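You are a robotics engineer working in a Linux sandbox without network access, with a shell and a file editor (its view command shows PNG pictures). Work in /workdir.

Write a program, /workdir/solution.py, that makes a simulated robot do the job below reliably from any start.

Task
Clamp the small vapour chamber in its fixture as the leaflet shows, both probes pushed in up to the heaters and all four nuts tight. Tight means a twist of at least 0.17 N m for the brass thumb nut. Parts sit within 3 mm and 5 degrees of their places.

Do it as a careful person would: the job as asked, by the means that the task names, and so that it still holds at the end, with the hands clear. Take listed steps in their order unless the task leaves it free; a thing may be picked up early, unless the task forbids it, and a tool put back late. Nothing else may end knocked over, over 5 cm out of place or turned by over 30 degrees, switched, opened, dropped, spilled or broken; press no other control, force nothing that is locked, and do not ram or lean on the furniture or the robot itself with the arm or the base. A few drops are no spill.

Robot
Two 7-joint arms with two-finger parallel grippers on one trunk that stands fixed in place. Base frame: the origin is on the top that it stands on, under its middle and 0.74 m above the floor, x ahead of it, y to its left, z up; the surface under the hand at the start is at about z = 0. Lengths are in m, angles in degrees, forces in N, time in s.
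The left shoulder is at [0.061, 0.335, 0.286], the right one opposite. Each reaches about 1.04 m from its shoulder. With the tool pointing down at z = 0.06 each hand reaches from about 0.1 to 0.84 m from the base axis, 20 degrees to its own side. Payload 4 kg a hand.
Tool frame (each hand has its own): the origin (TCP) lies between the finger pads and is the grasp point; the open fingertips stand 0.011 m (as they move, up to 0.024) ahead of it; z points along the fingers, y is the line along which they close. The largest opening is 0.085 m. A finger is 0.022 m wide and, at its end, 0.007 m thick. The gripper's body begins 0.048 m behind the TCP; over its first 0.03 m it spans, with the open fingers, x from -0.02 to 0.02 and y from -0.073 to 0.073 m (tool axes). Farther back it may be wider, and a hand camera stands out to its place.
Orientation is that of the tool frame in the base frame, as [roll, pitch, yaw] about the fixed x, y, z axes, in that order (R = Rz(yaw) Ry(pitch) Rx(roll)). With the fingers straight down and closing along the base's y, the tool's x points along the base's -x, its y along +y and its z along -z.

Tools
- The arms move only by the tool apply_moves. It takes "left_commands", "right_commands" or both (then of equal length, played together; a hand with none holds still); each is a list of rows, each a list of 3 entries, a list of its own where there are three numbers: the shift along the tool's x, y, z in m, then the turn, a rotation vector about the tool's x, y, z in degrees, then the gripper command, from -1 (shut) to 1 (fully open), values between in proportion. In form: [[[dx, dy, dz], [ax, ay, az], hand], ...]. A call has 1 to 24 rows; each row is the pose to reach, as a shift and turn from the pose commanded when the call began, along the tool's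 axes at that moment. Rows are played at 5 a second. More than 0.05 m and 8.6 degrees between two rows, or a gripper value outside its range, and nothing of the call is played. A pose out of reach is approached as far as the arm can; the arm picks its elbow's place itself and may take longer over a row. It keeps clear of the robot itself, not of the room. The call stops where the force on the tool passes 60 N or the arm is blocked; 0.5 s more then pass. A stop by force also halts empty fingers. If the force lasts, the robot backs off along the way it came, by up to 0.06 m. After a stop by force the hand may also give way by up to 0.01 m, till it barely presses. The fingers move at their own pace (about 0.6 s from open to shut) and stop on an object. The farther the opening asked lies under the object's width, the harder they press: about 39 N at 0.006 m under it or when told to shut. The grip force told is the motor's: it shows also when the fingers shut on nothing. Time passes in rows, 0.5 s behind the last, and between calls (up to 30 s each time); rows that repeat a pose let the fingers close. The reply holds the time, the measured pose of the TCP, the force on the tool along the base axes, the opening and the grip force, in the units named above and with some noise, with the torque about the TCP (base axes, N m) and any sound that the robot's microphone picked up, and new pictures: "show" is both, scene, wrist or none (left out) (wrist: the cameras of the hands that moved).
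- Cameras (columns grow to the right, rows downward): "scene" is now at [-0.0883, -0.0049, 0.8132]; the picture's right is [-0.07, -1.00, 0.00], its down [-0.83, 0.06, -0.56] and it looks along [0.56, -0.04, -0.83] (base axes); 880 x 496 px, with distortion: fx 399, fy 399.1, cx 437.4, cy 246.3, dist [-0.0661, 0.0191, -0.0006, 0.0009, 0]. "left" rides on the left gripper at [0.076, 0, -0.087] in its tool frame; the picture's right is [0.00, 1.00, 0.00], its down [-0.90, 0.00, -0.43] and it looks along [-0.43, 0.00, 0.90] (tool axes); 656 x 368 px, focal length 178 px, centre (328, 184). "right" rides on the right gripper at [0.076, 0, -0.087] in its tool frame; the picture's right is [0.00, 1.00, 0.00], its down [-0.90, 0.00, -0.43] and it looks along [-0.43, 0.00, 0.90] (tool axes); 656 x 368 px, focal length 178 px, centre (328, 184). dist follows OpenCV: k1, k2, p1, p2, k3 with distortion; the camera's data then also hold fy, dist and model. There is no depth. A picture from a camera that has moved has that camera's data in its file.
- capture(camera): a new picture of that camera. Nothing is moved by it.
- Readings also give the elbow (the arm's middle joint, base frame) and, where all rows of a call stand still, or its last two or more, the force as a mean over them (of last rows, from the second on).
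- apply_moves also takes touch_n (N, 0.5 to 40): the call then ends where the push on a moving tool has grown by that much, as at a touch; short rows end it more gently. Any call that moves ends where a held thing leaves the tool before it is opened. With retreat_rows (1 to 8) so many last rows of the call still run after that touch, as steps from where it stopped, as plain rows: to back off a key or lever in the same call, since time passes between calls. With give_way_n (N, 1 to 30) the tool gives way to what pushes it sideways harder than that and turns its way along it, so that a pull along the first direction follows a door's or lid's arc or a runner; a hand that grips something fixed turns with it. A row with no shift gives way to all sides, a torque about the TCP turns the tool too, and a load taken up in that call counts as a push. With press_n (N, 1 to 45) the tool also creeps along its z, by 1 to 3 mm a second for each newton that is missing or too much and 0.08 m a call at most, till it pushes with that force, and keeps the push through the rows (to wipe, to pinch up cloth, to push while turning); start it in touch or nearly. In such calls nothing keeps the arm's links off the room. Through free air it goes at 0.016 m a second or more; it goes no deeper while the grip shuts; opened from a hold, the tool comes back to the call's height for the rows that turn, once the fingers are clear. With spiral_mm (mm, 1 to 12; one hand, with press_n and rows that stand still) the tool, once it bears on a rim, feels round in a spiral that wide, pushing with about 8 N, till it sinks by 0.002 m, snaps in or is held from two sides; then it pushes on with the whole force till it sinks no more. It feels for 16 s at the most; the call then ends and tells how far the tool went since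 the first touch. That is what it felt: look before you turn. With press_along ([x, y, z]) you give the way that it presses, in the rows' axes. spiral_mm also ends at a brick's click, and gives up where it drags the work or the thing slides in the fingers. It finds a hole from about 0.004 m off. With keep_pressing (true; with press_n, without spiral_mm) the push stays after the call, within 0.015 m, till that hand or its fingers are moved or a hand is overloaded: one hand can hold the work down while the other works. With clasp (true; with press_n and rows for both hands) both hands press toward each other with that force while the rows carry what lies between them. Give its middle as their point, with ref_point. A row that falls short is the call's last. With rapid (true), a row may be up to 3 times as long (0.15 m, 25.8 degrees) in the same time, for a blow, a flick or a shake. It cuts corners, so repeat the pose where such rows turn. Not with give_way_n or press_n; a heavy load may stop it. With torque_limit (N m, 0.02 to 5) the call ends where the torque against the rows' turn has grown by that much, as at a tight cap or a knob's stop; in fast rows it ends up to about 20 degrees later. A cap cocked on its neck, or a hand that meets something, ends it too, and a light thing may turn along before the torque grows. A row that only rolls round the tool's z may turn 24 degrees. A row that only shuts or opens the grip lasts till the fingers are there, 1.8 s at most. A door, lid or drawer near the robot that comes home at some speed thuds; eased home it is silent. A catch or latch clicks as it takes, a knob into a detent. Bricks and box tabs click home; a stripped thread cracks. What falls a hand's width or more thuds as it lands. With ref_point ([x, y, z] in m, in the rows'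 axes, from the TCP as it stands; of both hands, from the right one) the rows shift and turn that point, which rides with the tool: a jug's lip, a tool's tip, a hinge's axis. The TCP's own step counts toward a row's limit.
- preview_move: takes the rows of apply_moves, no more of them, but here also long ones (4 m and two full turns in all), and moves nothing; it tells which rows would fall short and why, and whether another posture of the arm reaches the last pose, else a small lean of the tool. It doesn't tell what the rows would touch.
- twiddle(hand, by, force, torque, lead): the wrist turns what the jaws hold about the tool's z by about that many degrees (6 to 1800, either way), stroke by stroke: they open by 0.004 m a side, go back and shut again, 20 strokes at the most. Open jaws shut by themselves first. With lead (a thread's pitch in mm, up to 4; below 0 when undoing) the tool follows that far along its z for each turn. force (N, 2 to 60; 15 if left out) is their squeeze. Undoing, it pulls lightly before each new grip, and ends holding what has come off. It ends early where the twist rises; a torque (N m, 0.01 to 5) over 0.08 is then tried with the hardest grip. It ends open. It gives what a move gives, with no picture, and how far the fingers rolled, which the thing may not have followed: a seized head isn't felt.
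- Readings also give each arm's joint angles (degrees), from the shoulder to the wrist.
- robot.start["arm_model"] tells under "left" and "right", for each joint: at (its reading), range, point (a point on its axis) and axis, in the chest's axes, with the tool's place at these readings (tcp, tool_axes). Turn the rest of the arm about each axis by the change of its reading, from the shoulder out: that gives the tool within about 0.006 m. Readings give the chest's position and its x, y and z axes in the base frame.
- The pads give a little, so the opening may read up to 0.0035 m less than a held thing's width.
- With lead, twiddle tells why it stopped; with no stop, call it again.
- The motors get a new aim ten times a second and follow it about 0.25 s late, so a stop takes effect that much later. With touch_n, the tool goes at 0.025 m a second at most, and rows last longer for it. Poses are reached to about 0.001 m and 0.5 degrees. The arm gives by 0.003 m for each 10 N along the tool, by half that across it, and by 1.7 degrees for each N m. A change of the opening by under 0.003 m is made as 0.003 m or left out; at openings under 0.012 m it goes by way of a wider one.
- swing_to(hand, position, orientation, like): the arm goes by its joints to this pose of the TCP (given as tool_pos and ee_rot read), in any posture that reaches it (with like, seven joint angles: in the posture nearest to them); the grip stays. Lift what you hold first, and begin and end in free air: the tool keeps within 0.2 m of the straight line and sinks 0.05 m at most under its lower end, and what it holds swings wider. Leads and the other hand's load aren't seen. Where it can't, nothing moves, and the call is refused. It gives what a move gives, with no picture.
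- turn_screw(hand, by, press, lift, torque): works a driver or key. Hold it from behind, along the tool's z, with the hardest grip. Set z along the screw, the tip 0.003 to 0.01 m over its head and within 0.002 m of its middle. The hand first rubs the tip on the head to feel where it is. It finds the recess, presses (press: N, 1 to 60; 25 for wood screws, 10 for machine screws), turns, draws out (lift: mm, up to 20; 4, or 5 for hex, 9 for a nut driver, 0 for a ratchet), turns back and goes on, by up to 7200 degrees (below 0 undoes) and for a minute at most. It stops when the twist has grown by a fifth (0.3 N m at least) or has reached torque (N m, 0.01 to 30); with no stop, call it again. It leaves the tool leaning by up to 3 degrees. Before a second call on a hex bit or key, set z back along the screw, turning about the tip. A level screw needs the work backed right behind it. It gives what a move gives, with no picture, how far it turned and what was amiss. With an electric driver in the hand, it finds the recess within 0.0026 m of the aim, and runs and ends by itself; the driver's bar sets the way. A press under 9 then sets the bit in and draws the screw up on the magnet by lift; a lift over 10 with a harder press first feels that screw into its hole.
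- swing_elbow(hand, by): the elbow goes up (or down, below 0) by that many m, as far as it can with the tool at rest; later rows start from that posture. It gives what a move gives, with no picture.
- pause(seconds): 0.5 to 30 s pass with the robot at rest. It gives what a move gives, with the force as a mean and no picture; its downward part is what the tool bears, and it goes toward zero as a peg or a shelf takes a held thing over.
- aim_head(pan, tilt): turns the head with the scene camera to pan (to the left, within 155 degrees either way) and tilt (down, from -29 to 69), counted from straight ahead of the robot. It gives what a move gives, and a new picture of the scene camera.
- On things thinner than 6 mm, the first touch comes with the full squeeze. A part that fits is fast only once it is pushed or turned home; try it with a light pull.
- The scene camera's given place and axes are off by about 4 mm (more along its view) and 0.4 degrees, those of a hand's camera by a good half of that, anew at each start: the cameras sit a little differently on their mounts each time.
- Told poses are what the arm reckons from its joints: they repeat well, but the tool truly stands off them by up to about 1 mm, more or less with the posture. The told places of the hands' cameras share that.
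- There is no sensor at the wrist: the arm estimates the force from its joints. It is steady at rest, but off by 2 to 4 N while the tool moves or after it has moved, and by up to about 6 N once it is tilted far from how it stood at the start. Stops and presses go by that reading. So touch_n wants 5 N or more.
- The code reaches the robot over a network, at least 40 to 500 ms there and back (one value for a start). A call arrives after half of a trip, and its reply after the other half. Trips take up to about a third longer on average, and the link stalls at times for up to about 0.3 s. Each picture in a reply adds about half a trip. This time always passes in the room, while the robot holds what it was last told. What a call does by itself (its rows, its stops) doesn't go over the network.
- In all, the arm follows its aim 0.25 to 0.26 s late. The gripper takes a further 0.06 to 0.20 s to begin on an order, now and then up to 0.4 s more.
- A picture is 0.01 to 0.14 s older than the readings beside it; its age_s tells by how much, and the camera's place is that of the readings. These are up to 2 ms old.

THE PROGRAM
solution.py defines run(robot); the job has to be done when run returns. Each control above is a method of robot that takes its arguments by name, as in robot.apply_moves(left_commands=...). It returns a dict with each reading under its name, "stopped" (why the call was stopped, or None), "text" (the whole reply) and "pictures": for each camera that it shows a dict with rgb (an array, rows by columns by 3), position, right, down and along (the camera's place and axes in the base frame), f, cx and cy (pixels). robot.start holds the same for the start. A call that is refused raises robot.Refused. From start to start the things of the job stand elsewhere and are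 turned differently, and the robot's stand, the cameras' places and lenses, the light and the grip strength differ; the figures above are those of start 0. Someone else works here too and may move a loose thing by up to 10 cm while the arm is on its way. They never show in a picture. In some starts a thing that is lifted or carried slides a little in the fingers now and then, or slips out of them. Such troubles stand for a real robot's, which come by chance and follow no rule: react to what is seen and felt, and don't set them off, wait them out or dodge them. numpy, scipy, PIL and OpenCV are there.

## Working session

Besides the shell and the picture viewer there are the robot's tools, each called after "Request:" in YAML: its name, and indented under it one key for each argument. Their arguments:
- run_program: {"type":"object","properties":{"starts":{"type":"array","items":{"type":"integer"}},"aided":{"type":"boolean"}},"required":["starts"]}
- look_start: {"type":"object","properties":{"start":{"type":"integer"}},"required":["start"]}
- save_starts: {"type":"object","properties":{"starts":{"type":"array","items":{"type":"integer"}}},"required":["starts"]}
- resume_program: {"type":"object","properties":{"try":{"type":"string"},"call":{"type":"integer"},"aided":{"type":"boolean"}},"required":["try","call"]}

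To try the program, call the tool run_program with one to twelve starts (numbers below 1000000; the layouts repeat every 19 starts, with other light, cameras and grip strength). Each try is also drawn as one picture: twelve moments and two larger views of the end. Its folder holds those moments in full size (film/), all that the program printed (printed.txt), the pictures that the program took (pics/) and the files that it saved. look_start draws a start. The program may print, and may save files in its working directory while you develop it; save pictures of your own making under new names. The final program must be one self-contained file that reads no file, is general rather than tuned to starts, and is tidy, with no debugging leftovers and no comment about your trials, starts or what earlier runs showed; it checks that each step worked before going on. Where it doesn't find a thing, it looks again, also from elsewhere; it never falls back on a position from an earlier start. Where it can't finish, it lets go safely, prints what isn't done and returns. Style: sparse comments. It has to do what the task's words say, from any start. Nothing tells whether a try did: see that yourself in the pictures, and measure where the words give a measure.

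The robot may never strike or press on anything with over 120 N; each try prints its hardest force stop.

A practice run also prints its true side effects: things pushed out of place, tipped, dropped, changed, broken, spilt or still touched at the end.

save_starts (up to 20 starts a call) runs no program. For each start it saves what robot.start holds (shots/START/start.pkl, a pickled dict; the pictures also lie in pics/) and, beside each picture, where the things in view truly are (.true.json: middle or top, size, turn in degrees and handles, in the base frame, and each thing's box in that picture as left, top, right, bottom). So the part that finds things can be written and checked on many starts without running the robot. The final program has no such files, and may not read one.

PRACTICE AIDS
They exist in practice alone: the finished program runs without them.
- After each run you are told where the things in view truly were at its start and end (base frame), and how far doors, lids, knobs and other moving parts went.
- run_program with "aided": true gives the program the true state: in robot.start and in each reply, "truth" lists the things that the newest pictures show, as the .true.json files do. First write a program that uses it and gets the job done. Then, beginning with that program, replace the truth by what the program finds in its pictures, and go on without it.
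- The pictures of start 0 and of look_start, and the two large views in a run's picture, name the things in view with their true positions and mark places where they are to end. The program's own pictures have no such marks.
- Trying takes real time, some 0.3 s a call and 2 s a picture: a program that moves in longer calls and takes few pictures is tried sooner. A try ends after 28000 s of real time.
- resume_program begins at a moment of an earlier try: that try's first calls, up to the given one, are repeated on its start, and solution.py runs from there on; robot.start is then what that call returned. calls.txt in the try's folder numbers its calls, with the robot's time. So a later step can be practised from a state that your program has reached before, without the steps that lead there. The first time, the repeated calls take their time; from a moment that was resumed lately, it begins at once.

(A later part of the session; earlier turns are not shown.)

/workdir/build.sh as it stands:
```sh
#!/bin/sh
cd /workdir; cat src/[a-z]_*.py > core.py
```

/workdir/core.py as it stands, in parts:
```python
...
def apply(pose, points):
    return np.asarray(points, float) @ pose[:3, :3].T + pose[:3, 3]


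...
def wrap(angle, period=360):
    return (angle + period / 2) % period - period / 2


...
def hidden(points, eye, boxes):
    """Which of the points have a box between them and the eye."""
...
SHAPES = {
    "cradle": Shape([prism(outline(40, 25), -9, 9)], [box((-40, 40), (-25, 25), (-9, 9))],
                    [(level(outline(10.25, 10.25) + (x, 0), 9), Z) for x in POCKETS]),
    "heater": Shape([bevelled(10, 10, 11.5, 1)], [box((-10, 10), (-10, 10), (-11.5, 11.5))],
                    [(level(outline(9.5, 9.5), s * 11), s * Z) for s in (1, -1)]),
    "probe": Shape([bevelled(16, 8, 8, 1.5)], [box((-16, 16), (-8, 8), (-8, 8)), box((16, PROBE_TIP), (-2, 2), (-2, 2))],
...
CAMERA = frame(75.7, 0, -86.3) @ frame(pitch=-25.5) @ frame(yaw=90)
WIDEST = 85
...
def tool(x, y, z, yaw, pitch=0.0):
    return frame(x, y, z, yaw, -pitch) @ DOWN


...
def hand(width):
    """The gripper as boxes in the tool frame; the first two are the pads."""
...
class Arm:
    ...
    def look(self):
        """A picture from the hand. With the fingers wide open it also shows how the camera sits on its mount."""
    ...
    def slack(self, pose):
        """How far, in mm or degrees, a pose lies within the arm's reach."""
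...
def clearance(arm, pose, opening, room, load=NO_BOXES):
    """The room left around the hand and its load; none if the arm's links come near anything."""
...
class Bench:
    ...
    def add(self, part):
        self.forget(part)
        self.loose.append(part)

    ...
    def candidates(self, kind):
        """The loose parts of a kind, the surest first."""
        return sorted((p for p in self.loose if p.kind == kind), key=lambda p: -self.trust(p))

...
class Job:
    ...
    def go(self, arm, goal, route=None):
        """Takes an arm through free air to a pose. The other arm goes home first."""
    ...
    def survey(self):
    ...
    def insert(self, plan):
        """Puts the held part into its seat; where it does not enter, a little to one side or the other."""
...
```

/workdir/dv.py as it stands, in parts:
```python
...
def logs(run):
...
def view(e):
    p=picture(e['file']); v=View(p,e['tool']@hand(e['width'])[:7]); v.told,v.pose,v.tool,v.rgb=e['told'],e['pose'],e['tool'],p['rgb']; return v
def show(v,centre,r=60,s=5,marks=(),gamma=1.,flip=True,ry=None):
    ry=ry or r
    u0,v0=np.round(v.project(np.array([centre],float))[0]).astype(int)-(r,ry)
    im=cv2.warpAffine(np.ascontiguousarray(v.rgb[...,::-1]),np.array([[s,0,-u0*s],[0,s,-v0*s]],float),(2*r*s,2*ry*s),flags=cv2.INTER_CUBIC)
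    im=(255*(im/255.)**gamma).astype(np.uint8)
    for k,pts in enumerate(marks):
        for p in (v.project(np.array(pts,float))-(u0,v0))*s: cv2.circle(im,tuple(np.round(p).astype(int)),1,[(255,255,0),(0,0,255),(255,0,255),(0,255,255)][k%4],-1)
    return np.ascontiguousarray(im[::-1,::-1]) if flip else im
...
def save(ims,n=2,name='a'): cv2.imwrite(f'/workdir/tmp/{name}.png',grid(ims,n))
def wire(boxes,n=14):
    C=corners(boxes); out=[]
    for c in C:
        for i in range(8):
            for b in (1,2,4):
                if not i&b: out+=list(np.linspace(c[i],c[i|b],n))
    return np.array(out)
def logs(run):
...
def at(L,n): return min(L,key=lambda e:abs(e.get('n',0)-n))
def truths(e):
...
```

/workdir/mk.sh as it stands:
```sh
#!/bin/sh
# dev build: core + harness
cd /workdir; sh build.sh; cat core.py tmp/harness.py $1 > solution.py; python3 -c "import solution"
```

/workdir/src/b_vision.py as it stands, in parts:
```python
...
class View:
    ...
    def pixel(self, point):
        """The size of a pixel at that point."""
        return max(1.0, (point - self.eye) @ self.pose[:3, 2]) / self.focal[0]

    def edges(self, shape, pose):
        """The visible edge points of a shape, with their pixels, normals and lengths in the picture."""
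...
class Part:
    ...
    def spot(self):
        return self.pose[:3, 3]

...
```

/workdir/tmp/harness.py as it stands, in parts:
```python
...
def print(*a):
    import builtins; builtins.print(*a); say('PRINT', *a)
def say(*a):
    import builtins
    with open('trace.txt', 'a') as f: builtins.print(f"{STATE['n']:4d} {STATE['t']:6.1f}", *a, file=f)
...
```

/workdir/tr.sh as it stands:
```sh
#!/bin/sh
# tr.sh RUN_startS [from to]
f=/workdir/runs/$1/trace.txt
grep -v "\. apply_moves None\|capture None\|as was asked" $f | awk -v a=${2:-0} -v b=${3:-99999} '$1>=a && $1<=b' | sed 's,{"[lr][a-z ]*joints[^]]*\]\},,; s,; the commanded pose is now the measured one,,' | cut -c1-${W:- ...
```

```bash
cd /workdir && W=170 ./tr.sh 016_start4 0 400 | head -120; ls runs; cat tmp/vw1.py
```

```text
  22   33.7 gauge L [369.8   9.5   0.7]y-0t0 leaflet [516.4  -0.8   0. ]y-0t0 mount [-2.2  0.2  1.3] cradle:1.0 heater:0.9 probe:0.9,0.7,0.5,0.4 chamber:0.8 sink:0.8 slee
  34   57.4 gauge R [369.7  10.6   0.7]y-0t0 leaflet [516.4   0.5   0. ]y-1t0 mount [ 0.1  1.2 -2.3] cradle:1.0 heater:0.9 probe:0.9,0.9,0.6,0.5,0.4,0.3 chamber:0.8 sink:
  34   57.4 plan <R c5.7 cradle[238.  165.7   9. ] y37 t0 s0.96 p1.2 w50 t0,0 cradle> 
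  39   65.5 agrees True cradle[237.7 166.    9. ] y37 t0 s0.97 p1.0 
  43   72.8 check_hold w50.0 [0.3 0.  0.2 0.  0.  0. ] 
  43   72.8 take w50.0 held [0.3 0.  0.2 0.  0.  0. ] j[ 74.  48.   7.  89.  -8.  43. -27.] 
  45   76.6   . apply_moves stopped in row 10 (right hand): the held thing left the tool {} [0.2206, 0.0305, 0.0623] [-1.9, -1.7, -2.4] [0.28, -0.06, 0.03] 0.0
  45   76.6 TROUBLE in go the part has slipped out of the fingers
  45   76.6 PRINT Trying again: the part has slipped out of the fingers.
  57   89.0 study cradle[219.3  82.    8.4] y61 t0 s0.88 p1.0S TRUTH [(array([219.,  82.,   9.]), 61.0, 0)]
  57   89.0 locate cradle [220.5  30.2  45.5] -> None cpu6
  57   89.0 release <R c5.7 cradle[237.7 166.    9. ] y37 t0 s0.97 p1.0 w50 t0,0 cradle> -> None cpu6
  57   89.0 plan <R c5.6 cradle[219.7  81.8   8.4] y61 t0 s0.97 p1.0S w50 t0,0 cradle> 
  62   98.4 agrees True cradle[219.2  82.    8.4] y61 t0 s0.98 p1.0S 
  66  105.8 check_hold w50.0 [-0.3  0.   0.5  0.   0.   0. ] 
  66  105.8 take w50.0 held [-0.3  0.   0.5  0.   0.   0. ] j[ 68.  41.  -1. 107.   2.  32. -10.] 
  69  110.9 check_hold w50.0 [-0.3  0.   0.5  0.   0.   0. ] 
  71  115.0 feel [ 0.5  0.7 -3.3  0.  -0.  -0. ] F[-0.1  0.4  0.9] 
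  71  115.0 insert cradle [-0.5  0.7  0.3 -0.  -0.   0. ] 
  75  119.0 plan <L c5.5 heater[476.8 159.5  11.5] y46 t0 s0.84 p1.3 w20 t0,0 heater 1> 
  84  130.2 agrees True heater[476.8 158.7  11.5] y48 t0 s0.86 p1.0 
  88  137.0 check_hold w20.0 [0.3 0.  0.1 0.  0.  0. ] 
  88  137.0 take w20.0 held [0.3 0.  0.1 0.  0.  0. ] j[ 15.  41. -11. 104.  12.  36.   9.] 
  89  138.3   . apply_moves stopped in row 3 (left hand): the held thing left the tool {} [0.479, 0.1566, 0.0531] [1.1, 2.0, 0.4] [-0.24, 0.0, -0.07] 0.0
  89  138.3 PRINT Trying again: the part has slipped out of the fingers.
 101  148.5 study heater[477.2 161.6  11.5] y-37 t3 s0.75 p1.0S TRUTH [(array([477., 162.,  12.]), 54.0, 0)]
 101  148.5 locate heater [477.  158.4  24.4] -> None cpu4
 101  148.5 release <L c5.5 heater[476.8 158.7  11.5] y48 t0 s0.86 p1.0 w20 t0,0 heater 1> -> None cpu4
 101  148.5 plan <L c6.6 heater[477.4 161.4  11.5] y-38 t3 s0.72 p0.8S w20 t3,0 via[466.8  99.5  12.2]y-135t0> 
 105  160.9 plan <L c4.7 heater[434.5 189.3  11.5] y53 t0 s0.81 p0.8 w20 t0,0 heater 1> 
 111  168.5 agrees True heater[433.9 189.2  11.5] y55 t0 s0.89 p1.0 
 116  176.4 check_hold w20.0 [-0.5  0.   0.1  0.   0.   0. ] 
 116  176.4 take w20.0 held [-0.5  0.   0.1  0.   0.   0. ] j[ 10.  38. -15. 114.  18.  30.  -2.] 
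 119  181.9 check_hold w20.0 [-0.7  0.   0.1  0.   0.   0. ] 
 121  185.0 feel [ 0.5 -0.3 -3.2  0.   0.1 -0. ] F[1.  2.4 3.5] 
 121  185.0 insert heater 1 [-0.5 -0.3  0.2 -0.   0.1  0. ] 
 132  198.2 glance [ 341.3 -631.6   11.5] 200 -> None 
 135  202.4   . aim_head {'pan': 0, 'tilt': 60}
 136  204.7   . aim_head {'pan': -35, 'tilt': 62}
 137  207.1   . aim_head {'pan': 35, 'tilt': 62}
 138  209.1   . aim_head {'pan': 0, 'tilt': 45}
 143  218.8 glance [169.8 339.6   0.7] -> None 
 143  218.8 plan <L c5.5 heater[340.7 470.2  11.5] y6 t0 s0.88 p1.5 w20 t0,0 heater 2> 
 153  231.4 agrees True heater[341.4 469.5  11.5] y6 t0 s0.91 p1.0 
 157  239.1 check_hold w20.0 [-0.5  0.   0.   0.   0.   0. ] 
 157  239.1 take w20.0 held [-0.5  0.   0.   0.   0.   0. ] j[-29.  30.  -3. 131.   4.  18.  16.] 
 159  244.6   . apply_moves stopped in row 19 (left hand): the held thing left the tool {} [0.4773, 0.1129, 0.0743] [-0.8, 3.5, 0.4] [-0.56, -0.06, -0.04] 0.0
 159  244.6 TROUBLE in go the part has slipped out of the fingers
 159  244.6 PRINT Trying again: the part has slipped out of the fingers.
 171  254.9 study heater[430.8 134.1   8.9] y29 t5 s0.80 p1.0S TRUTH [(array([370.,  30.,  30.]), 0.0, 0), (array([432., 135.,  10.]), 29.0, 90)]
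 171  254.9 locate heater [478.  110.1  45.6] -> None cpu3
 171  254.9 release <L c5.5 heater[341.4 469.5  11.5] y6 t0 s0.91 p1.0 w20 t0,0 heater 2> -> None cpu3
 171  254.9 plan <L c4.9 heater[430.4 134.4   8.9] y28 t5 s0.74 p0.9S w20 t5,0 via[466.8  99.5  12.2]y45t0> 
 176  262.2 agrees True heater[431.  133.9   8.8] y30 t5 s0.73 p0.9S 
 180  270.2 check_hold w20.0 [-0.1  0.   0.   0.   0.   0. ] 
 180  270.2 take w20.0 held [-0.1  0.   0.   0.   0.   0. ] j[  9.  46. -34. 110.  45.  41.  78.] 
 184  277.6 feel [ 0.  -0.1 -3.1  0.1  0.   0.1] F[-0.3  1.3  3.1] 
 187  281.5 set_down <L c4.9 heater[431.  133.9   8.8] y30 t5 s0.73 p0.9S w20 t5,0 via[466.8  99.5  12.2]y45t0> -> None 
 187  281.5 plan <L c4.7 heater[466.8  99.5  12.2] y45 t0 s0.60 p1.0 w20 t0,0 heater 2> 
 192  283.1 agrees True heater[465.5  97.9  11.5] y44 t0 s0.87 p1.0 
 196  290.3 check_hold w20.0 [-0.2  0.   0.1  0.   0.   0. ] 
 196  290.3 take w20.0 held [-0.2  0.   0.1  0.   0.   0. ] j[  8.  47. -34. 101.  37.  44.  74.] 
 198  293.0   . apply_moves stopped in row 4 (left hand): the held thing left the tool {} [0.4755, 0.0435, 0.0729] [0.5, 0.7, 1.6] [-0.12, 0.07, -0.12] 0.0
 198  293.0 TROUBLE in go the part has slipped out of the fingers
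 198  293.0 PRINT Trying again: the part has slipped out of the fingers.
 210  304.8 study heater[386.5  29.4  25.5] y-57 t69 s0.08 p1.0S TRUTH [(array([370.,  30.,  30.]), 0.0, 0), (array([466.,  78.,  10.]), 37.0, 90)]
 219  312.1 study heater[381.5   9.3  30.3] y-2 t66 s0.08 p1.0S TRUTH [(array([370.,  30.,  30.]), 0.0, 0), (array([466.,  78.,  10.]), 37.0, 90)]
 219  312.1 locate heater [474.3  41.1  44.3] -> None cpu5
 219  312.1 release <L c4.7 heater[465.5  97.9  11.5] y44 t0 s0.87 p1.0 w20 t0,0 heater 2> -> None cpu5
 219  312.1 plan <L c4.9 heater[463.8  75.7  11.5] y38 t0 s0.81 p1.2 w20 t0,0 heater 2> 
 224  320.4 agrees True heater[463.9  76.3  11.5] y38 t0 s0.88 p1.0 
 231  331.2 check_hold w20.0 [ 0.5  0.  -0.3  0.   0.   0. ] 
 231  331.2 take w20.0 held [ 0.5  0.  -0.3  0.   0.   0. ] j[ 10.  48. -35.  99.  38.  45.  79.] 
 233  333.8   . apply_moves stopped in row 4 (left hand): the held thing left the tool {} [0.4546, 0.0684, 0.0861] [0.5, 1.0, 1.6] [-0.11, 0.08, 0.04] 0.0
 233  333.8 TROUBLE in go the part has slipped out of the fingers
 233  333.8 PRINT Trying again: the part has slipped out of the fingers.
 245  344.9 study heater[384.8  31.7  33.1] y-7 t28 s0.09 p1.0S TRUTH [(array([370.,  30.,  30.]), 0.0, 0), (array([457.,  80.,  10.]), -158.0, 90)]
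 254  351.6 study heater[382.8  -7.5  22.6] y0 t20 s0.09 p1.0S TRUTH [(array([370.,  30.,  30.]), 0.0, 0), (array([457.,  80.,  10.]), -158.0, 90)]
 254  351.6 locate heater [453.5  66.7  57.1] -> None cpu5
 254  351.6 release <L c4.9 heater[463.9  76.3  11.5] y38 t0 s0.88 p1.0 w20 t0,0 heater 2> -> None cpu5
 263  361.6 audit  -> None 
 263  361.6 plan <L c5.1 heater[454.5  74.8  11.5] y24 t0 s0.81 p1.2 w20 t0,0 heater 2> 
 268  365.9 agrees True heater[456.2  77.6  11.5] y22 t0 s0.83 p1.0 
 271  372.7 TROUBLE in take the fingers closed to 23 mm on the heater
 271  372.7 PRINT Trying again: the fingers closed to 23 mm on the heater.
 283  385.2 study heater[458.4  77.2   8.5] y22 t3 s0.84 p1.0S TRUTH [(array([370.,  30.,  30.]), 0.0, 0), (array([458.,  78.,  10.]), -158.0, 90)]
 283  385.2 locate heater [456.1  76.9  12.4] -> None cpu4
 283  385.2 release <L c5.1 heater[456.2  77.6  11.5] y22 t0 s0.83 p1.0 w20 t0,0 heater 2> -> None cpu4
 292  394.8 audit  -> None 
 292  394.8 plan <R c8.2 heater[458.5  77.1   8.5] y22 t3 s0.77 p1.2S w20 t3,0 via[466.8  69.5  12.2]y0t0> 
 302  411.0 agrees True heater[458.6  77.4   8.5] y23 t3 s0.75 p1.0S 
 307  418.7 check_hold w23.2 [-0.8  0.  -0.1  0.   0.   0. ] 
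 307  418.7 take w23.2 held [-0.8  0.  -0.1  0.   0.   0. ] j[ 34.  52. -21.  84.  24.  45. 139.] 
 311  425.9 feel [-0.6  1.4 -7.4 -0.5 -0.2  0.1] F[ 0.  -1.9 -2.8] 
 314  430.4 set_down <R c8.2 heater[458.6  77.4   8.5] y23 t3 s0.75 p1.0S w20 t3,0 via[466.8  69.5  12.2]y0t0> -> None 
 314  430.4 plan <R c5.5 heater[466.8  69.5  12.2] y0 t0 s0.60 p1.0 w20 t0,0 heater 2> 
 320  437.4 agrees True heater[471.8  69.5  11.5] y1 t0 s0.86 p1.0 
 323  444.4 TROUBLE in take the fingers closed to 23 mm on the heater
 323  444.4 PRINT Trying again: the fingers closed to 23 mm on the heater.
 335  454.5 study heater[469.8  68.6   7.9] y0 t6 s0.82 p1.0S TRUTH [(array([370.,  30.,  30.]), 0.0, 0), (array([470.,  69.,  10.]), -180.0, 90)]
 335  454.5 locate heater [472.2  69.1  12.6] -> None cpu4
 335  454.5 release <R c5.5 heater[471.8  69.5  11.5] y1 t0 s0.86 p1.0 w20 t0,0 heater 2> -> None cpu4
 335  454.5 plan <L c9.9 heater[469.6  68.7   7.8] y1 t6 s0.79 p1.1S w20 t6,0 via[466.7  70.6  12.2]y-180t0> 
 344  469.7 agrees True heater[469.7  67.4   7.7] y-1 t6 s0.70 p0.9S 
 350  478.6 check_hold w22.8 [ 0.5  0.  -0.2  0.   0.   0. ] 
 350  478.6 take w22.8 held [ 0.5  0.  -0.2  0.   0.   0. ] j[ 33.  47.  -4.  92.   9.  46. -41.] 
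 356  487.9 set_down <L c9.9 heater[469.7  67.4   7.7] y-1 t6 s0.70 p0.9S w20 t6,0 via[466.7  70.6  12.2]y-180t0> -> None 
 356  487.9 plan <L c6.7 heater[466.7  70.6  12.2] y-180 t0 s0.60 p1.0 w20 t0,0 heater 2> 
 361  489.6 agrees True heater[469.8  68.6  11.5] y0 t0 s0.83 p1.0 
 366  498.2 TROUBLE in take the fingers closed to 23 mm on the heater
 366  498.2 PRINT Trying again: the fingers closed to 23 mm on the heater.
 378  508.5 study heater[369.3   2.7  38. ] y6 t49 s0.14 p1.0S TRUTH [(array([370.,  30.,  30.]), 0.0, 0), (array([468.,  69.,  10.]), -180.0, 90)]
 388  517.3 study heater[357.3  -5.   40.7] y9 t63 s0.11 p1.0S TRUTH [(array([370.,  30.,  30.]), 0.0, 0), (array([468.,  69.,  10.]), -180.0, 90)]
 388  517.3 locate heater [470.1  68.2  12.2] -> None cpu7
 388  517.3 release <L c6.7 heater[469.8  68.6  11.5] y0 t0 s0.83 p1.0 w20 t0,0 heater 2> -> None cpu7
 388  517.3 plan <R c8.6 heater[467.   64.5  11.5] y-0 t0 s0.83 p0.9 w20 t0,0 heater 2> 
 399  540.0 agrees True heater[466.4  66.3  11.5] y-0 t0 s0.77 p1.0 
002_start6
003_start6
004_start6
007_start6
008_start6
009_start6
010_start6
011_start6
012_start6
013_start6
014_start2
014_start6
015_start0
015_start1
015_start10
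015_start11
015_start13
015_start18
015_start4
015_start5
016_start0
016_start18
016_start4
016_start6
import sys; sys.path.insert(0,"/workdir"); sys.path.insert(0,"/workdir/tmp")
from ev import *
ims=[]
for a in sys.argv[1:]:
    r,n,x,y,*rest=a.split(','); e=at(logs(r),int(n)); v,b=fresh(e); c=np.array([float(x),float(y),10])
    near=[p for p in b.loose if norm(p.spot-c)<60]; R=int(rest[0]) if rest else 30
    print(a,[(p.kind,p.spot.round(1),round(yaw_of(p.pose)),round(tilt_of(p.pose)),round(p.score,2)) for p in near],[(t['centre'],t['yaw'],t['tilt']) for n,P,t in truths(e) if norm(P[:3,3]-c)<30])
    ims.append(show(v,c,R,150//R,[v.edges(p.shape,p.pose)[0] for p in near]))
    m=np.zeros_like(v.rgb)
    for k,col in dict(mat=(0,120,0),pale=(200,200,200),black=(90,0,90),yellow=(255,255,0),copper=(255,128,0),red=(255,0,0),glare=(0,255,255)).items(): m[v.colours[k]]=col
    v.rgb=m; ims.append(show(v,c,R,150//R))
save(ims,4)
```

```bash
cd /workdir && cat > tmp/v2.py <<'E'
import sys; sys.path.insert(0,"/workdir")
from dv import *
L=logs('016_start4')
ims=[]
for n,c in ((84,(477,159,11)),(94,(477,162,11)),(98,(477,162,11)),(101,(477,162,11)),(176,(432,135,10)),(164,(432,135,10)),(168,(432,135,10)),(171,(432,135,10)),(268,(457,78,10)),(277,(458,78,10)),(280,(458,78,10)),(283,(458,78,10))):
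    e=at(L,n); print(e['n'],e['tag'])
    ims.append(show(view(e),c,26,7))
save(ims,4)
E
python3 tmp/v2.py
```

```text
82 approach/do/build/work
95 look_at/views_of/locate/release
98 look_at/views_of/locate/release
101 look_at/views_of/locate/release
174 approach/do/build/work
165 look_at/views_of/locate/release
168 look_at/views_of/locate/release
171 look_at/views_of/locate/release
266 approach/do/build/work
277 look_at/views_of/locate/release
280 look_at/views_of/locate/release
283 look_at/views_of/locate/release
```

View /workdir/tmp/a.png

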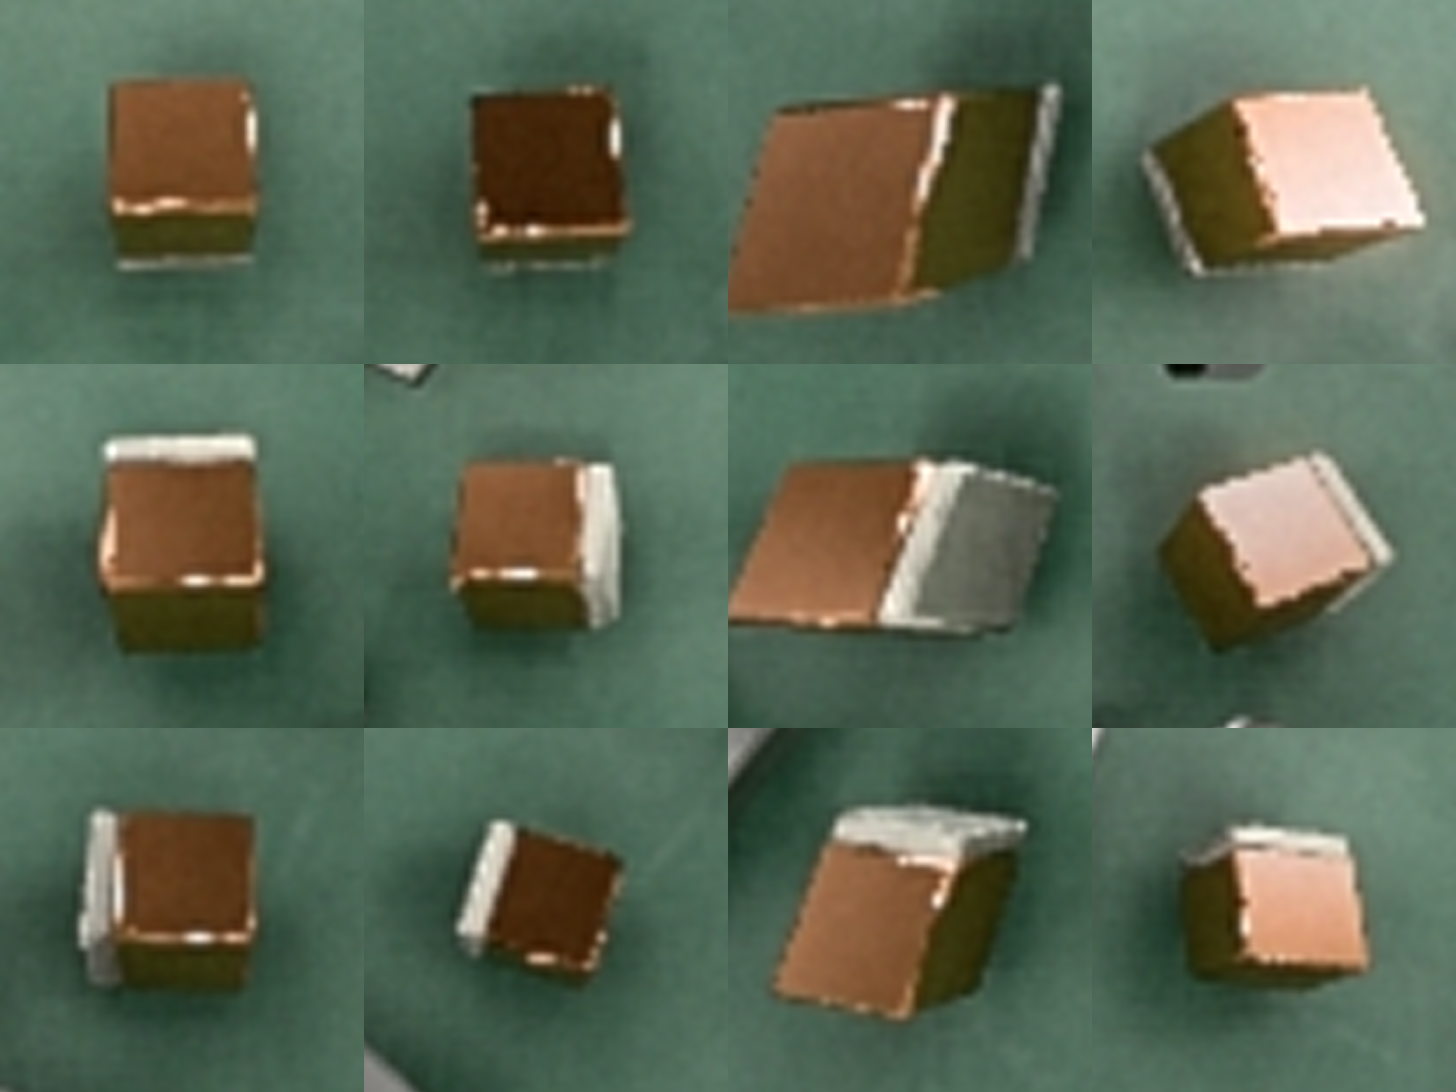

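```bash
cd /workdir && for r in 015_start1 015_start13 015_start18 015_start4 016_start18 016_start4 016_start0; do echo == $r; grep -E " take |left the tool| insert |set_down" runs/$r/trace.txt | cut -c1-135 | sed 's/held \[.*//; s/apply_moves stopped//; s/the held thing left the tool/SLIP/' | head -40; done
```

```text
== 015_start1
  45   77.6 take w49.9 
  50   84.3   .  in row 1 (left hand): SLIP; the commanded pose is now the measured one {'he
  50   84.3 TROUBLE in insert the part has slipped out of the fingers
== 015_start13
  43   71.0 take w50.0 
  50   79.3 insert cradle [-0.4 -0.5  0.2  0.1  0.1 -0.1] 
  62   99.9 take w20.0 
  68  108.6 insert heater 1 [ 0.  -0.4 -0.  -0.   0.3  0.2] 
 481  762.9 take w20.0 
 491  780.6 insert heater 2 [-0.7 -0.8 -0.   0.1  0.1 -0.2] 
 504  802.7 take w15.9 
 511  810.3 insert probe 1 [ 1.1  0.1  0.1 -0.2  0.3 -0.1] 
 526  835.8 take w15.9 
 534  846.4 insert probe 2 [ 0.2 -0.8 -0.2 -0.2  0.2 -0.1] 
 550  874.8 take w79.9 
 556  884.3 set_down <L c5.7 chamber[258.6  50.2   7.4] y5 t17 s0.75 p0.9 w80 p0 via[  17. -200.]> [690.   87.9   2.7]y0t0 -> None 
 564  896.0 take w50.0 
 572  903.9 insert chamber [ 1.   0.1  0.  -0.1 -0.1 -0.1] 
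 584  922.7 take w50.0 
 593  937.5 insert heat sink [ 0.2  0.6  0.7 -0.1  0.1 -0.2] 
 603  952.1 take w15.5 
 609  961.5 insert sleeve 1 [ 0.4 -0.1  0.1 -0.2  0.  -0.3] 
 622  981.3 take w15.5 
 633  984.1 TROUBLE in insert the right arm finds no way
 648 1006.7 take w15.5 
 654 1016.3 insert sleeve 2 [ 0.1  0.1  0.5  0.1  0.1 -0.2] 
 664 1029.5 take w15.5 
 672 1039.8 insert sleeve 3 [-0.5 -0.3  0.6  0.1  0.1 -0.2] 
 682 1055.2 take w14.8 
 688 1064.2 insert sleeve 4 [-0.1  0.4  0.1 -0.1 -0.1 -0.1] 
 704 1080.9 take w24.8 
 710 1088.7 set_down <L c10.3 nut[862.9  72.5   8.5] y0 t0 s0.91 p1.0 w25 p-24 via[  17. -200.]> [690.   87.9   8.9]y-195t0 -> None 
 719 1099.7 take w24.8 
 727 1107.6 insert nut 1 [-1.5  0.2 -0.2  0.1  0.1  0.1] 
 741 1296.2 take w24.8 
 749 1304.1 insert nut 2 [-1.5  0.3 -0.4  0.   0.3 -0.2] 
 771 1514.9 take w24.4 
 782 1517.9 TROUBLE in set_down the right arm finds no way
 801 1545.2 take w24.4 
 807 1553.2 set_down <L c7.7 nut[822.5 287.1   8.5] y0 t0 s0.88 p1.0 w25 p-12 via[  17. -200.]> [690.   87.9   8.9]y-195t0 -> None 
 812 1559.1 TROUBLE in take the fingers met something above the nut
 822 1569.4 TROUBLE in take the fingers met something above the nut
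 832 1579.8 TROUBLE in take the fingers met something above the nut
== 015_start18
  43   76.5 take w50.0 
  51   89.2 insert cradle [ 0.  -0.9  0.4  0.1 -0.2  0.1] 
  62  109.3 take w19.9 
  64  112.9   .  in row 13 (right hand): SLIP; the commanded pose is now the measured one {}
  64  112.9 TROUBLE in insert the part has slipped out of the fingers
  76  133.7 take w22.9 
  93  160.3 TROUBLE in insert the part has slipped out of the fingers
 105  182.9 TROUBLE in take the fingers met something above the heater
 115  199.5 TROUBLE in take the fingers met something above the heater
 129  222.2 take w19.9 
 156  273.3 TROUBLE in insert the heater 1 does not go in
== 015_start4
  43   69.1 take w50.0 
  45   71.9   .  in row 11 (right hand): SLIP; the commanded pose is now the measured one {}
  45   71.9 TROUBLE in insert the part has slipped out of the fingers
== 016_start18
  46   90.2 take w50.0 
  51  102.0 insert cradle [-0.1 -0.5  0.3 -0.1  0.2  0.1] 
  65  123.7 take w19.9 
  67  127.2   .  in row 4 (right hand): SLIP; the commanded pose is now the measured one {} 
 106  176.7 take w19.9 
 142  224.8 TROUBLE in insert the heater 1 does not go in
 149  239.4 set_down <R c5.6 heater[459.3 108.   11.5] y84 t0 s0.82 p1.0 w20 t0,0 via[226.8 -90.1  12.3]y-90t0> -> None 
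 166  262.0 TROUBLE in take the fingers closed to 23 mm on the heater
 193  310.9 take w23.1 
 200  323.8 set_down <L c5.3 heater[224.8 -93.3  11. ] y0 t4 s0.65 p1.0S w20 t4,0 via[226.8 -90.7  12. ]y0t0> -> None 
 222  365.2 TROUBLE in take the fingers closed to 23 mm on the heater
 251  407.8 TROUBLE in take the fingers closed to 23 mm on the heater
 277  453.3 take w23.1 
 284  466.5 set_down <R c10.3 heater[228.7 -93.4  10.3] y4 t6 s0.54 p0.9S w20 t6,0 via[226.8 -90.7  12. ]y0t0> -> None 
 293  479.7 take w19.9 
 295  486.6   .  in row 20 (right hand): SLIP; the commanded pose is now the measured one {}
 333  538.9 TROUBLE in take the fingers closed to 23 mm on the heater
== 016_start4
  43   72.8 take w50.0 
  45   76.6   .  in row 10 (right hand): SLIP; the commanded pose is now the measured one {}
  66  105.8 take w50.0 
  71  115.0 insert cradle [-0.5  0.7  0.3 -0.  -0.   0. ] 
  88  137.0 take w20.0 
  89  138.3   .  in row 3 (left hand): SLIP; the commanded pose is now the measured one {} [
 116  176.4 take w20.0 
 121  185.0 insert heater 1 [-0.5 -0.3  0.2 -0.   0.1  0. ] 
 157  239.1 take w20.0 
 159  244.6   .  in row 19 (left hand): SLIP; the commanded pose is now the measured one {} 
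 180  270.2 take w20.0 
 187  281.5 set_down <L c4.9 heater[431.  133.9   8.8] y30 t5 s0.73 p0.9S w20 t5,0 via[466.8  99.5  12.2]y45t0> -> None 
 196  290.3 take w20.0 
 198  293.0   .  in row 4 (left hand): SLIP; the commanded pose is now the measured one {} [
 231  331.2 take w20.0 
 233  333.8   .  in row 4 (left hand): SLIP; the commanded pose is now the measured one {} [
 271  372.7 TROUBLE in take the fingers closed to 23 mm on the heater
 307  418.7 take w23.2 
 314  430.4 set_down <R c8.2 heater[458.6  77.4   8.5] y23 t3 s0.75 p1.0S w20 t3,0 via[466.8  69.5  12.2]y0t0> -> None 
 323  444.4 TROUBLE in take the fingers closed to 23 mm on the heater
 350  478.6 take w22.8 
 356  487.9 set_down <L c9.9 heater[469.7  67.4   7.7] y-1 t6 s0.70 p0.9S w20 t6,0 via[466.7  70.6  12.2]y-180t0> -> None 
 366  498.2 TROUBLE in take the fingers closed to 23 mm on the heater
 402  547.3 TROUBLE in take the fingers closed to 23 mm on the heater
== 016_start0
  46   82.8 take w50.1 
  52   94.4 insert cradle [-0.6  0.6  0.3 -0.1 -0.1  0.1] 
  69  120.6 take w19.9 
  77  132.6 insert heater 1 [-0.7  0.2 -0.1 -0.3  0.  -0. ] 
  96  160.3 take w19.9 
 103  174.0 set_down <L c17.2 heater[924.2 -47.1  11.5] y72 t0 s0.91 p1.0 w20 t45,45 via[719.2 103.1  12. ]y-180t0> -> None 
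 112  186.2 take w19.9 
 118  197.1 insert heater 2 [ 0.   0.3 -0.3 -0.1 -0.1  0.2] 
 131  212.7 take w16.0 
 140  227.6 insert probe 1 [ 0.2  0.1 -0.4  0.1  0.3 -0.1] 
 153  243.6 take w16.0 
 159  254.9 insert probe 2 [1.2 0.6 0.1 0.1 0.  0.3] 
 173  272.2 take w50.1 
 179  282.1 insert chamber [-0.4  0.3  0.3  0.1  0.   0.1] 
 195  306.7 TROUBLE in take the fingers closed to 80 mm on the sink
```

```bash
cd /workdir && cat > tmp/v2.py <<'E'
import sys; sys.path.insert(0,"/workdir")
from dv import *
L=logs('016_start6')
ims=[]
for kind,R,s in (('nut',30,6),('sleeve',30,6)):
    best=[]
    for e in L:
        v=None
        for k,P,sc,px,st in e['loose']:
            if k==kind and sc>0.6:
                loc=apply(inv(e['pose']),P[:3,3]); d=P[:3,3]-e['pose'][:3,3]
                el=np.degrees(np.arctan2(-d[2],norm(d[:2])))
                if loc[2]>30 and abs(loc[0]/loc[2])<1.7 and abs(loc[1]/loc[2])<0.9 and el<45: best.append((loc[2],el,e['n'],P[:3,3]))
    best.sort(key=lambda b:b[0])
    seen=set()
    for z,el,n,c in best:
        if n in seen or len(seen)>=4: continue
        seen.add(n); print(kind,z,el,n); ims.append(show(view(at(L,n)),c,R,s))
save(ims,4)
L=logs('016_start0')
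for e in L:
    if 180<e['n']<215: print(e['n'],e['tag'])
e=at(L,190); v=view(e); P=e['plan']['pick']; print(e['n'],P,[t for n,_,t in truths(e) if n=='sink'])
save([show(v,P[:3,3],110,4,[wire(P@SHAPES['sink'].boxes)]),show(v,P[:3,3],110,4,gamma=0.5)],2,'b')
E
python3 tmp/v2.py;  W=170 ./tr.sh 016_start0 180 260
```

```text
nut 102.64726666431432 42.71089606443616 198
nut 123.69569615101932 38.25063887679875 109
nut 125.17670756208085 39.70940665702183 128
nut 150.53249496877808 28.19990228864707 268
sleeve 98.5463347584878 44.55182047145622 109
sleeve 105.92457646909091 33.62844564778625 138
sleeve 106.10284320468517 34.98021446138277 158
sleeve 111.41893142621606 42.94729795745376 113
183 do/build/work/run
189 approach/do/build/work
201 look_at/views_of/locate/release
204 look_at/views_of/locate/release
208 look_at/views_of/locate/release
211 look_at/views_of/locate/approach
214 look_at/views_of/locate/approach
189 [[  -0.3    -0.95    0.    789.56]
 [   0.95   -0.3     0.   -276.81]
 [   0.      0.      1.      4.  ]
 [   0.      0.      0.      1.  ]] [{'name': 'flanged heat sink', 'centre': [0.788, -0.274, 0.016], 'size': [0.15, 0.08, 0.032], 'yaw': -72.0, 'tilt': 0, 'foot_top_z': [0.0, 0.032]}]
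 183  286.7 plan <R c8.0 sink[ 789.6 -276.8    4. ] y-252 t0 s0.83 p1.4 w76 t12,12 heat sink> 
 191  298.4 agrees True sink[ 787.4 -274.5    4. ] y-253 t0 s0.55 p1.0 
 195  306.7 TROUBLE in take the fingers closed to 80 mm on the sink
 195  306.7 PRINT Trying again: the fingers closed to 80 mm on the sink.
 208  325.3 study sink[ 787.6 -275.1    4.6] y-73 t7 s0.81 p1.0S TRUTH [(array([ 788., -275.,   16.]), -73.0, 0)]
 208  325.3 locate sink [ 787.2 -275.1    4.7] -> None 
 208  325.3 release <R c8.0 sink[ 787.4 -274.5    4. ] y-253 t0 s0.55 p1.0 w76 t12,12 heat sink> -> None 
 208  325.3 plan NONE sink[ 788.3 -274.9    4.5] y-73 t4 s0.74 p1.1S 
 218  344.9 study sink[ 787.5 -275.3    2.7] y-73 t1 s0.81 p1.0S TRUTH [(array([ 788., -275.,   16.]), -73.0, 0)]
 218  344.9 locate sink [ 788.3 -274.9    4.5] -> None 
 218  344.9 plan NONE sink[ 789.2 -275.1    2.7] y-72 t1 s0.77 p1.1S 
 228  364.2 study sink[ 787.5 -275.5    2.7] y-73 t1 s0.83 p1.0S TRUTH [(array([ 788., -275.,   16.]), -73.0, 0)]
 228  364.2 locate sink [ 789.2 -275.1    2.7] -> None 
 228  364.2 plan NONE sink[ 789.4 -274.9    2.7] y-72 t1 s0.92 p1.1S 
 238  383.5 study sink[ 787.3 -275.5    2.6] y-73 t1 s0.80 p1.0S TRUTH [(array([ 788., -275.,   16.]), -73.0, 0)]
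 238  383.5 locate sink [ 789.4 -274.9    2.7] -> None 
 241  390.4 glance [ 789.6 -275.     2.6] 200 -> None 
 241  390.4 plan NONE sink[ 787.5 -275.     2.6] y-73 t1 s0.95 p1.1S 
 251  404.5 study sink[ 787.4 -275.4    2.4] y-73 t1 s0.82 p1.0S TRUTH [(array([ 788., -275.,   16.]), -73.0, 0)]
 251  404.5 locate sink [ 787.5 -275.     2.6] -> None 
 254  411.4 glance [ 789.  -274.8    2.4] 200 -> None 
 257  413.7 glance [ 787.5 -275.     2.6] 280 -> None 
 260  416.1 glance [ 787.6 -275.     2.4] 200 -> None 
```

View /workdir/tmp/a.png

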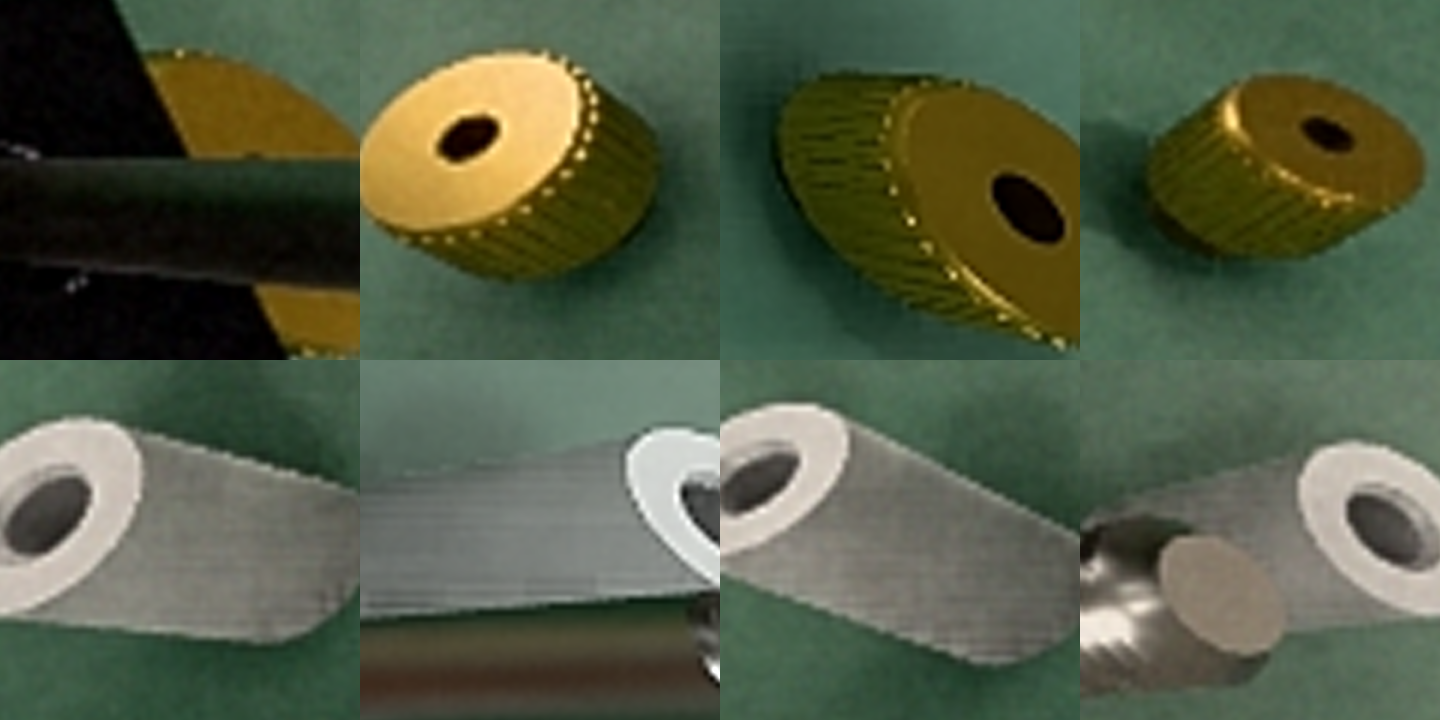

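View /workdir/tmp/b.png

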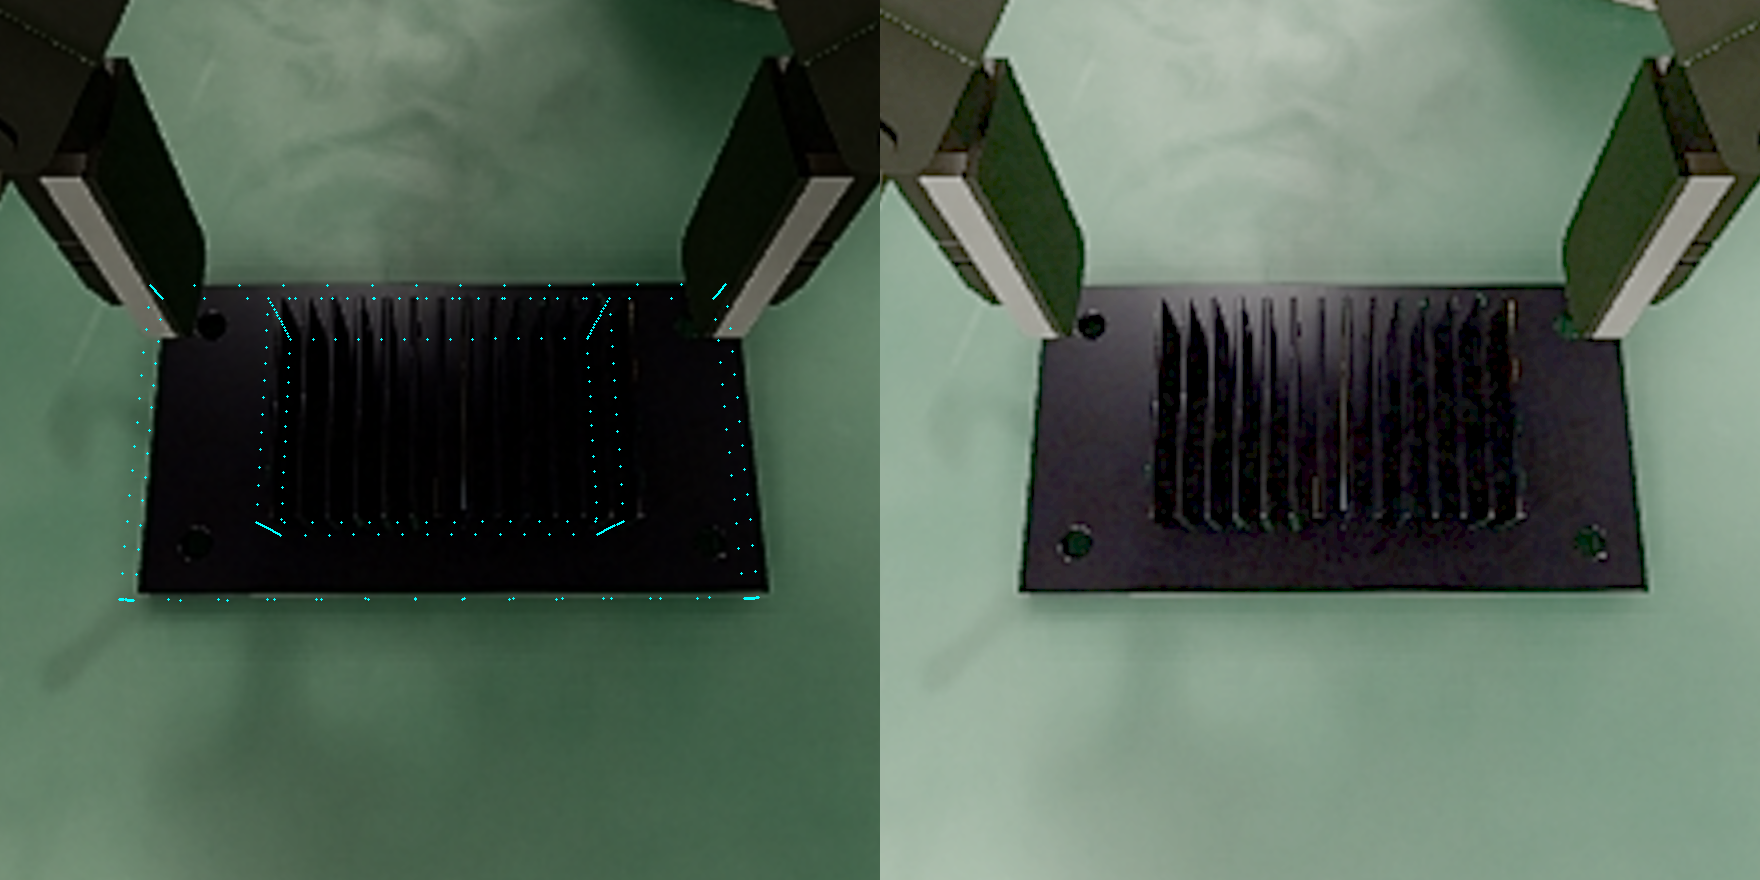

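```bash
cd /workdir
cat > tmp/ex6.py <<'E'

def work(self):
    self.survey()
    bench = self.bench
    for kind in ('nut', 'heater', 'sink', 'chamber', 'probe', 'cradle', 'sleeve'):
        for part in bench.candidates(kind)[:1 + (kind == 'nut')]:
            got = 0
            for arm in sorted(self.arms, key=lambda a: -a.sign * part.spot[1]):
                room = self.room(arm); c = []
                for yaw in range(0, 360, 15):
                    for pitch in (-40, -30, 75, 85, 60):
                        for d in (90, 120):
                            pose = tool(0, 0, 0, yaw, pitch)
                            for sight in ((-0.05, 0), (0.3, 0), (-0.5, 0)):
                                line = pose[:3, :3] @ (*sight, 1); line /= norm(line)
                                el = np.degrees(np.arcsin(-line[2]))
                                if not 12 < el < 35: continue
                                p = pose.copy(); p[:3, 3] = part.spot - line * (d + part.shape.half.max()) - p[:3, :3] @ CAMERA[:3, 3]
                                if arm.slack(p) > 10 and clearance(arm, p, WIDEST, room) > 8 and not hidden(part.spot[None], apply(p, CAMERA[:3, 3]), np.r_[self.room(arm, part), p @ hand(85)[:7]])[0]:
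                                    c.append((el + d / 10, yaw, p))
                c.sort(key=lambda x: x[0]); used = []
                for _, yaw, p in c:
                    if got >= 2 or len(used) > 4: break
                    if any(abs(wrap(yaw - u)) < 60 for u in used): continue
                    used.append(yaw)
                    with contextlib.suppress(Trouble):
                        arm.opening = WIDEST; self.go(arm, p); arm.look(); say('LOW', kind, part.spot); got += 1
Job.work = work
E
sh mk.sh tmp/ex6.py
```

```text
(no output)
```

Request:
run_program:
  starts: [6]
  aided: true

```text
start 6: the program ran to its end; ended at 254 s after 143 calls; force stops 0; side effects: none; picture: runs/017_start6/film.png
truly, at the start (base frame, m): heater cradle middle [0.202, 0.136, 0.009], turned -125.0 degrees; copper heater middle [0.272, 0.401, 0.012], turned 112.0 degrees; thermocouple probe middle [0.317, -0.159, 0.008], turned 170.0 degrees; copper heater middle [0.308, 0.255, 0.012], turned -153.0 degrees; thermocouple probe middle [0.4, -0.152, 0.008], turned 15.0 degrees; small vapour chamber middle [0.451, 0.174, 0.002], turned -90.0 degrees; flanged heat sink middle [0.428, 0.361, 0.016], turned -16.0 degrees; spacer sleeve middle [0.303, -0.299, 0.013], turned -100.0 degrees; spacer sleeve middle [0.328, 0.154, 0.013], turned 135.0 degrees; spacer sleeve middle [0.213, -0.179, 0.013], turned 161.0 degrees; spacer sleeve middle [0.436, 0.013, 0.013], turned 40.0 degrees; brass thumb nut middle [0.361, -0.366, 0.009], turned 100.0 degrees; brass thumb nut middle [0.456, 0.071, 0.009], turned -77.0 degrees; brass thumb nut middle [0.496, -0.318, 0.009], turned -21.0 degrees; brass thumb nut middle [0.206, -0.127, 0.009], turned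 -5.0 degrees; test stack leaflet middle [0.61, 0.022, 0.133], turned -92.0 degrees
truly, at the end (base frame, m): heater cradle middle [0.202, 0.136, 0.009], turned -125.0 degrees; copper heater middle [0.272, 0.401, 0.012], turned 112.0 degrees; thermocouple probe middle [0.317, -0.159, 0.008], turned 170.0 degrees; copper heater middle [0.308, 0.255, 0.012], turned -153.0 degrees; thermocouple probe middle [0.4, -0.152, 0.008], turned 15.0 degrees; small vapour chamber middle [0.451, 0.174, 0.002], turned -90.0 degrees; flanged heat sink middle [0.428, 0.361, 0.016], turned -16.0 degrees; spacer sleeve middle [0.303, -0.299, 0.013], turned -100.0 degrees; spacer sleeve middle [0.328, 0.154, 0.013], turned 135.0 degrees; spacer sleeve middle [0.213, -0.179, 0.013], turned 161.0 degrees; spacer sleeve middle [0.436, 0.013, 0.013], turned 40.0 degrees; brass thumb nut middle [0.361, -0.366, 0.009], turned 100.0 degrees; brass thumb nut middle [0.456, 0.071, 0.009], turned -77.0 degrees; brass thumb nut middle [0.496, -0.318, 0.009], turned -21.0 degrees; brass thumb nut middle [0.206, -0.127, 0.009], turned -5.0 degrees
The stack is built and clamped.
```

```bash
cd /workdir && cat > tmp/v2.py <<'E'
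import sys,re; sys.path.insert(0,"/workdir")
from dv import *
L=logs('017_start6')
ims=[]
for line in open('runs/017_start6/trace.txt'):
    if 'LOW' in line:
        n=int(line.split()[0]); kind=line.split()[3]; e=at(L,n); v=view(e)
        c=np.array(re.findall(r'-?[\d.]+',line.split('[')[1]),float)
        P=min((P for k,P,*_ in e['loose'] if k==kind),key=lambda P:norm(P[:3,3]-c))
        R=int(1.5*norm(SHAPES[kind].half)/v.pixel(c)); s=max(1,220//R)
        im=show(v,c,R,s,[v.edges(SHAPES[kind],P)[0]],gamma=0.75)
        ims.append(cv2.resize(im,(440,440))); print(n,kind,round(v.pixel(c),2))
save(ims,4)
E
python3 tmp/v2.py
```

```text
41 nut 0.43
48 nut 0.41
51 nut 0.4
64 nut 0.53
74 heater 0.43
77 heater 0.43
80 sink 1.02
84 sink 1.03
92 chamber 0.55
95 chamber 0.55
103 probe 0.42
112 probe 0.55
123 cradle 0.84
129 cradle 0.83
132 sleeve 0.43
140 sleeve 0.7
```

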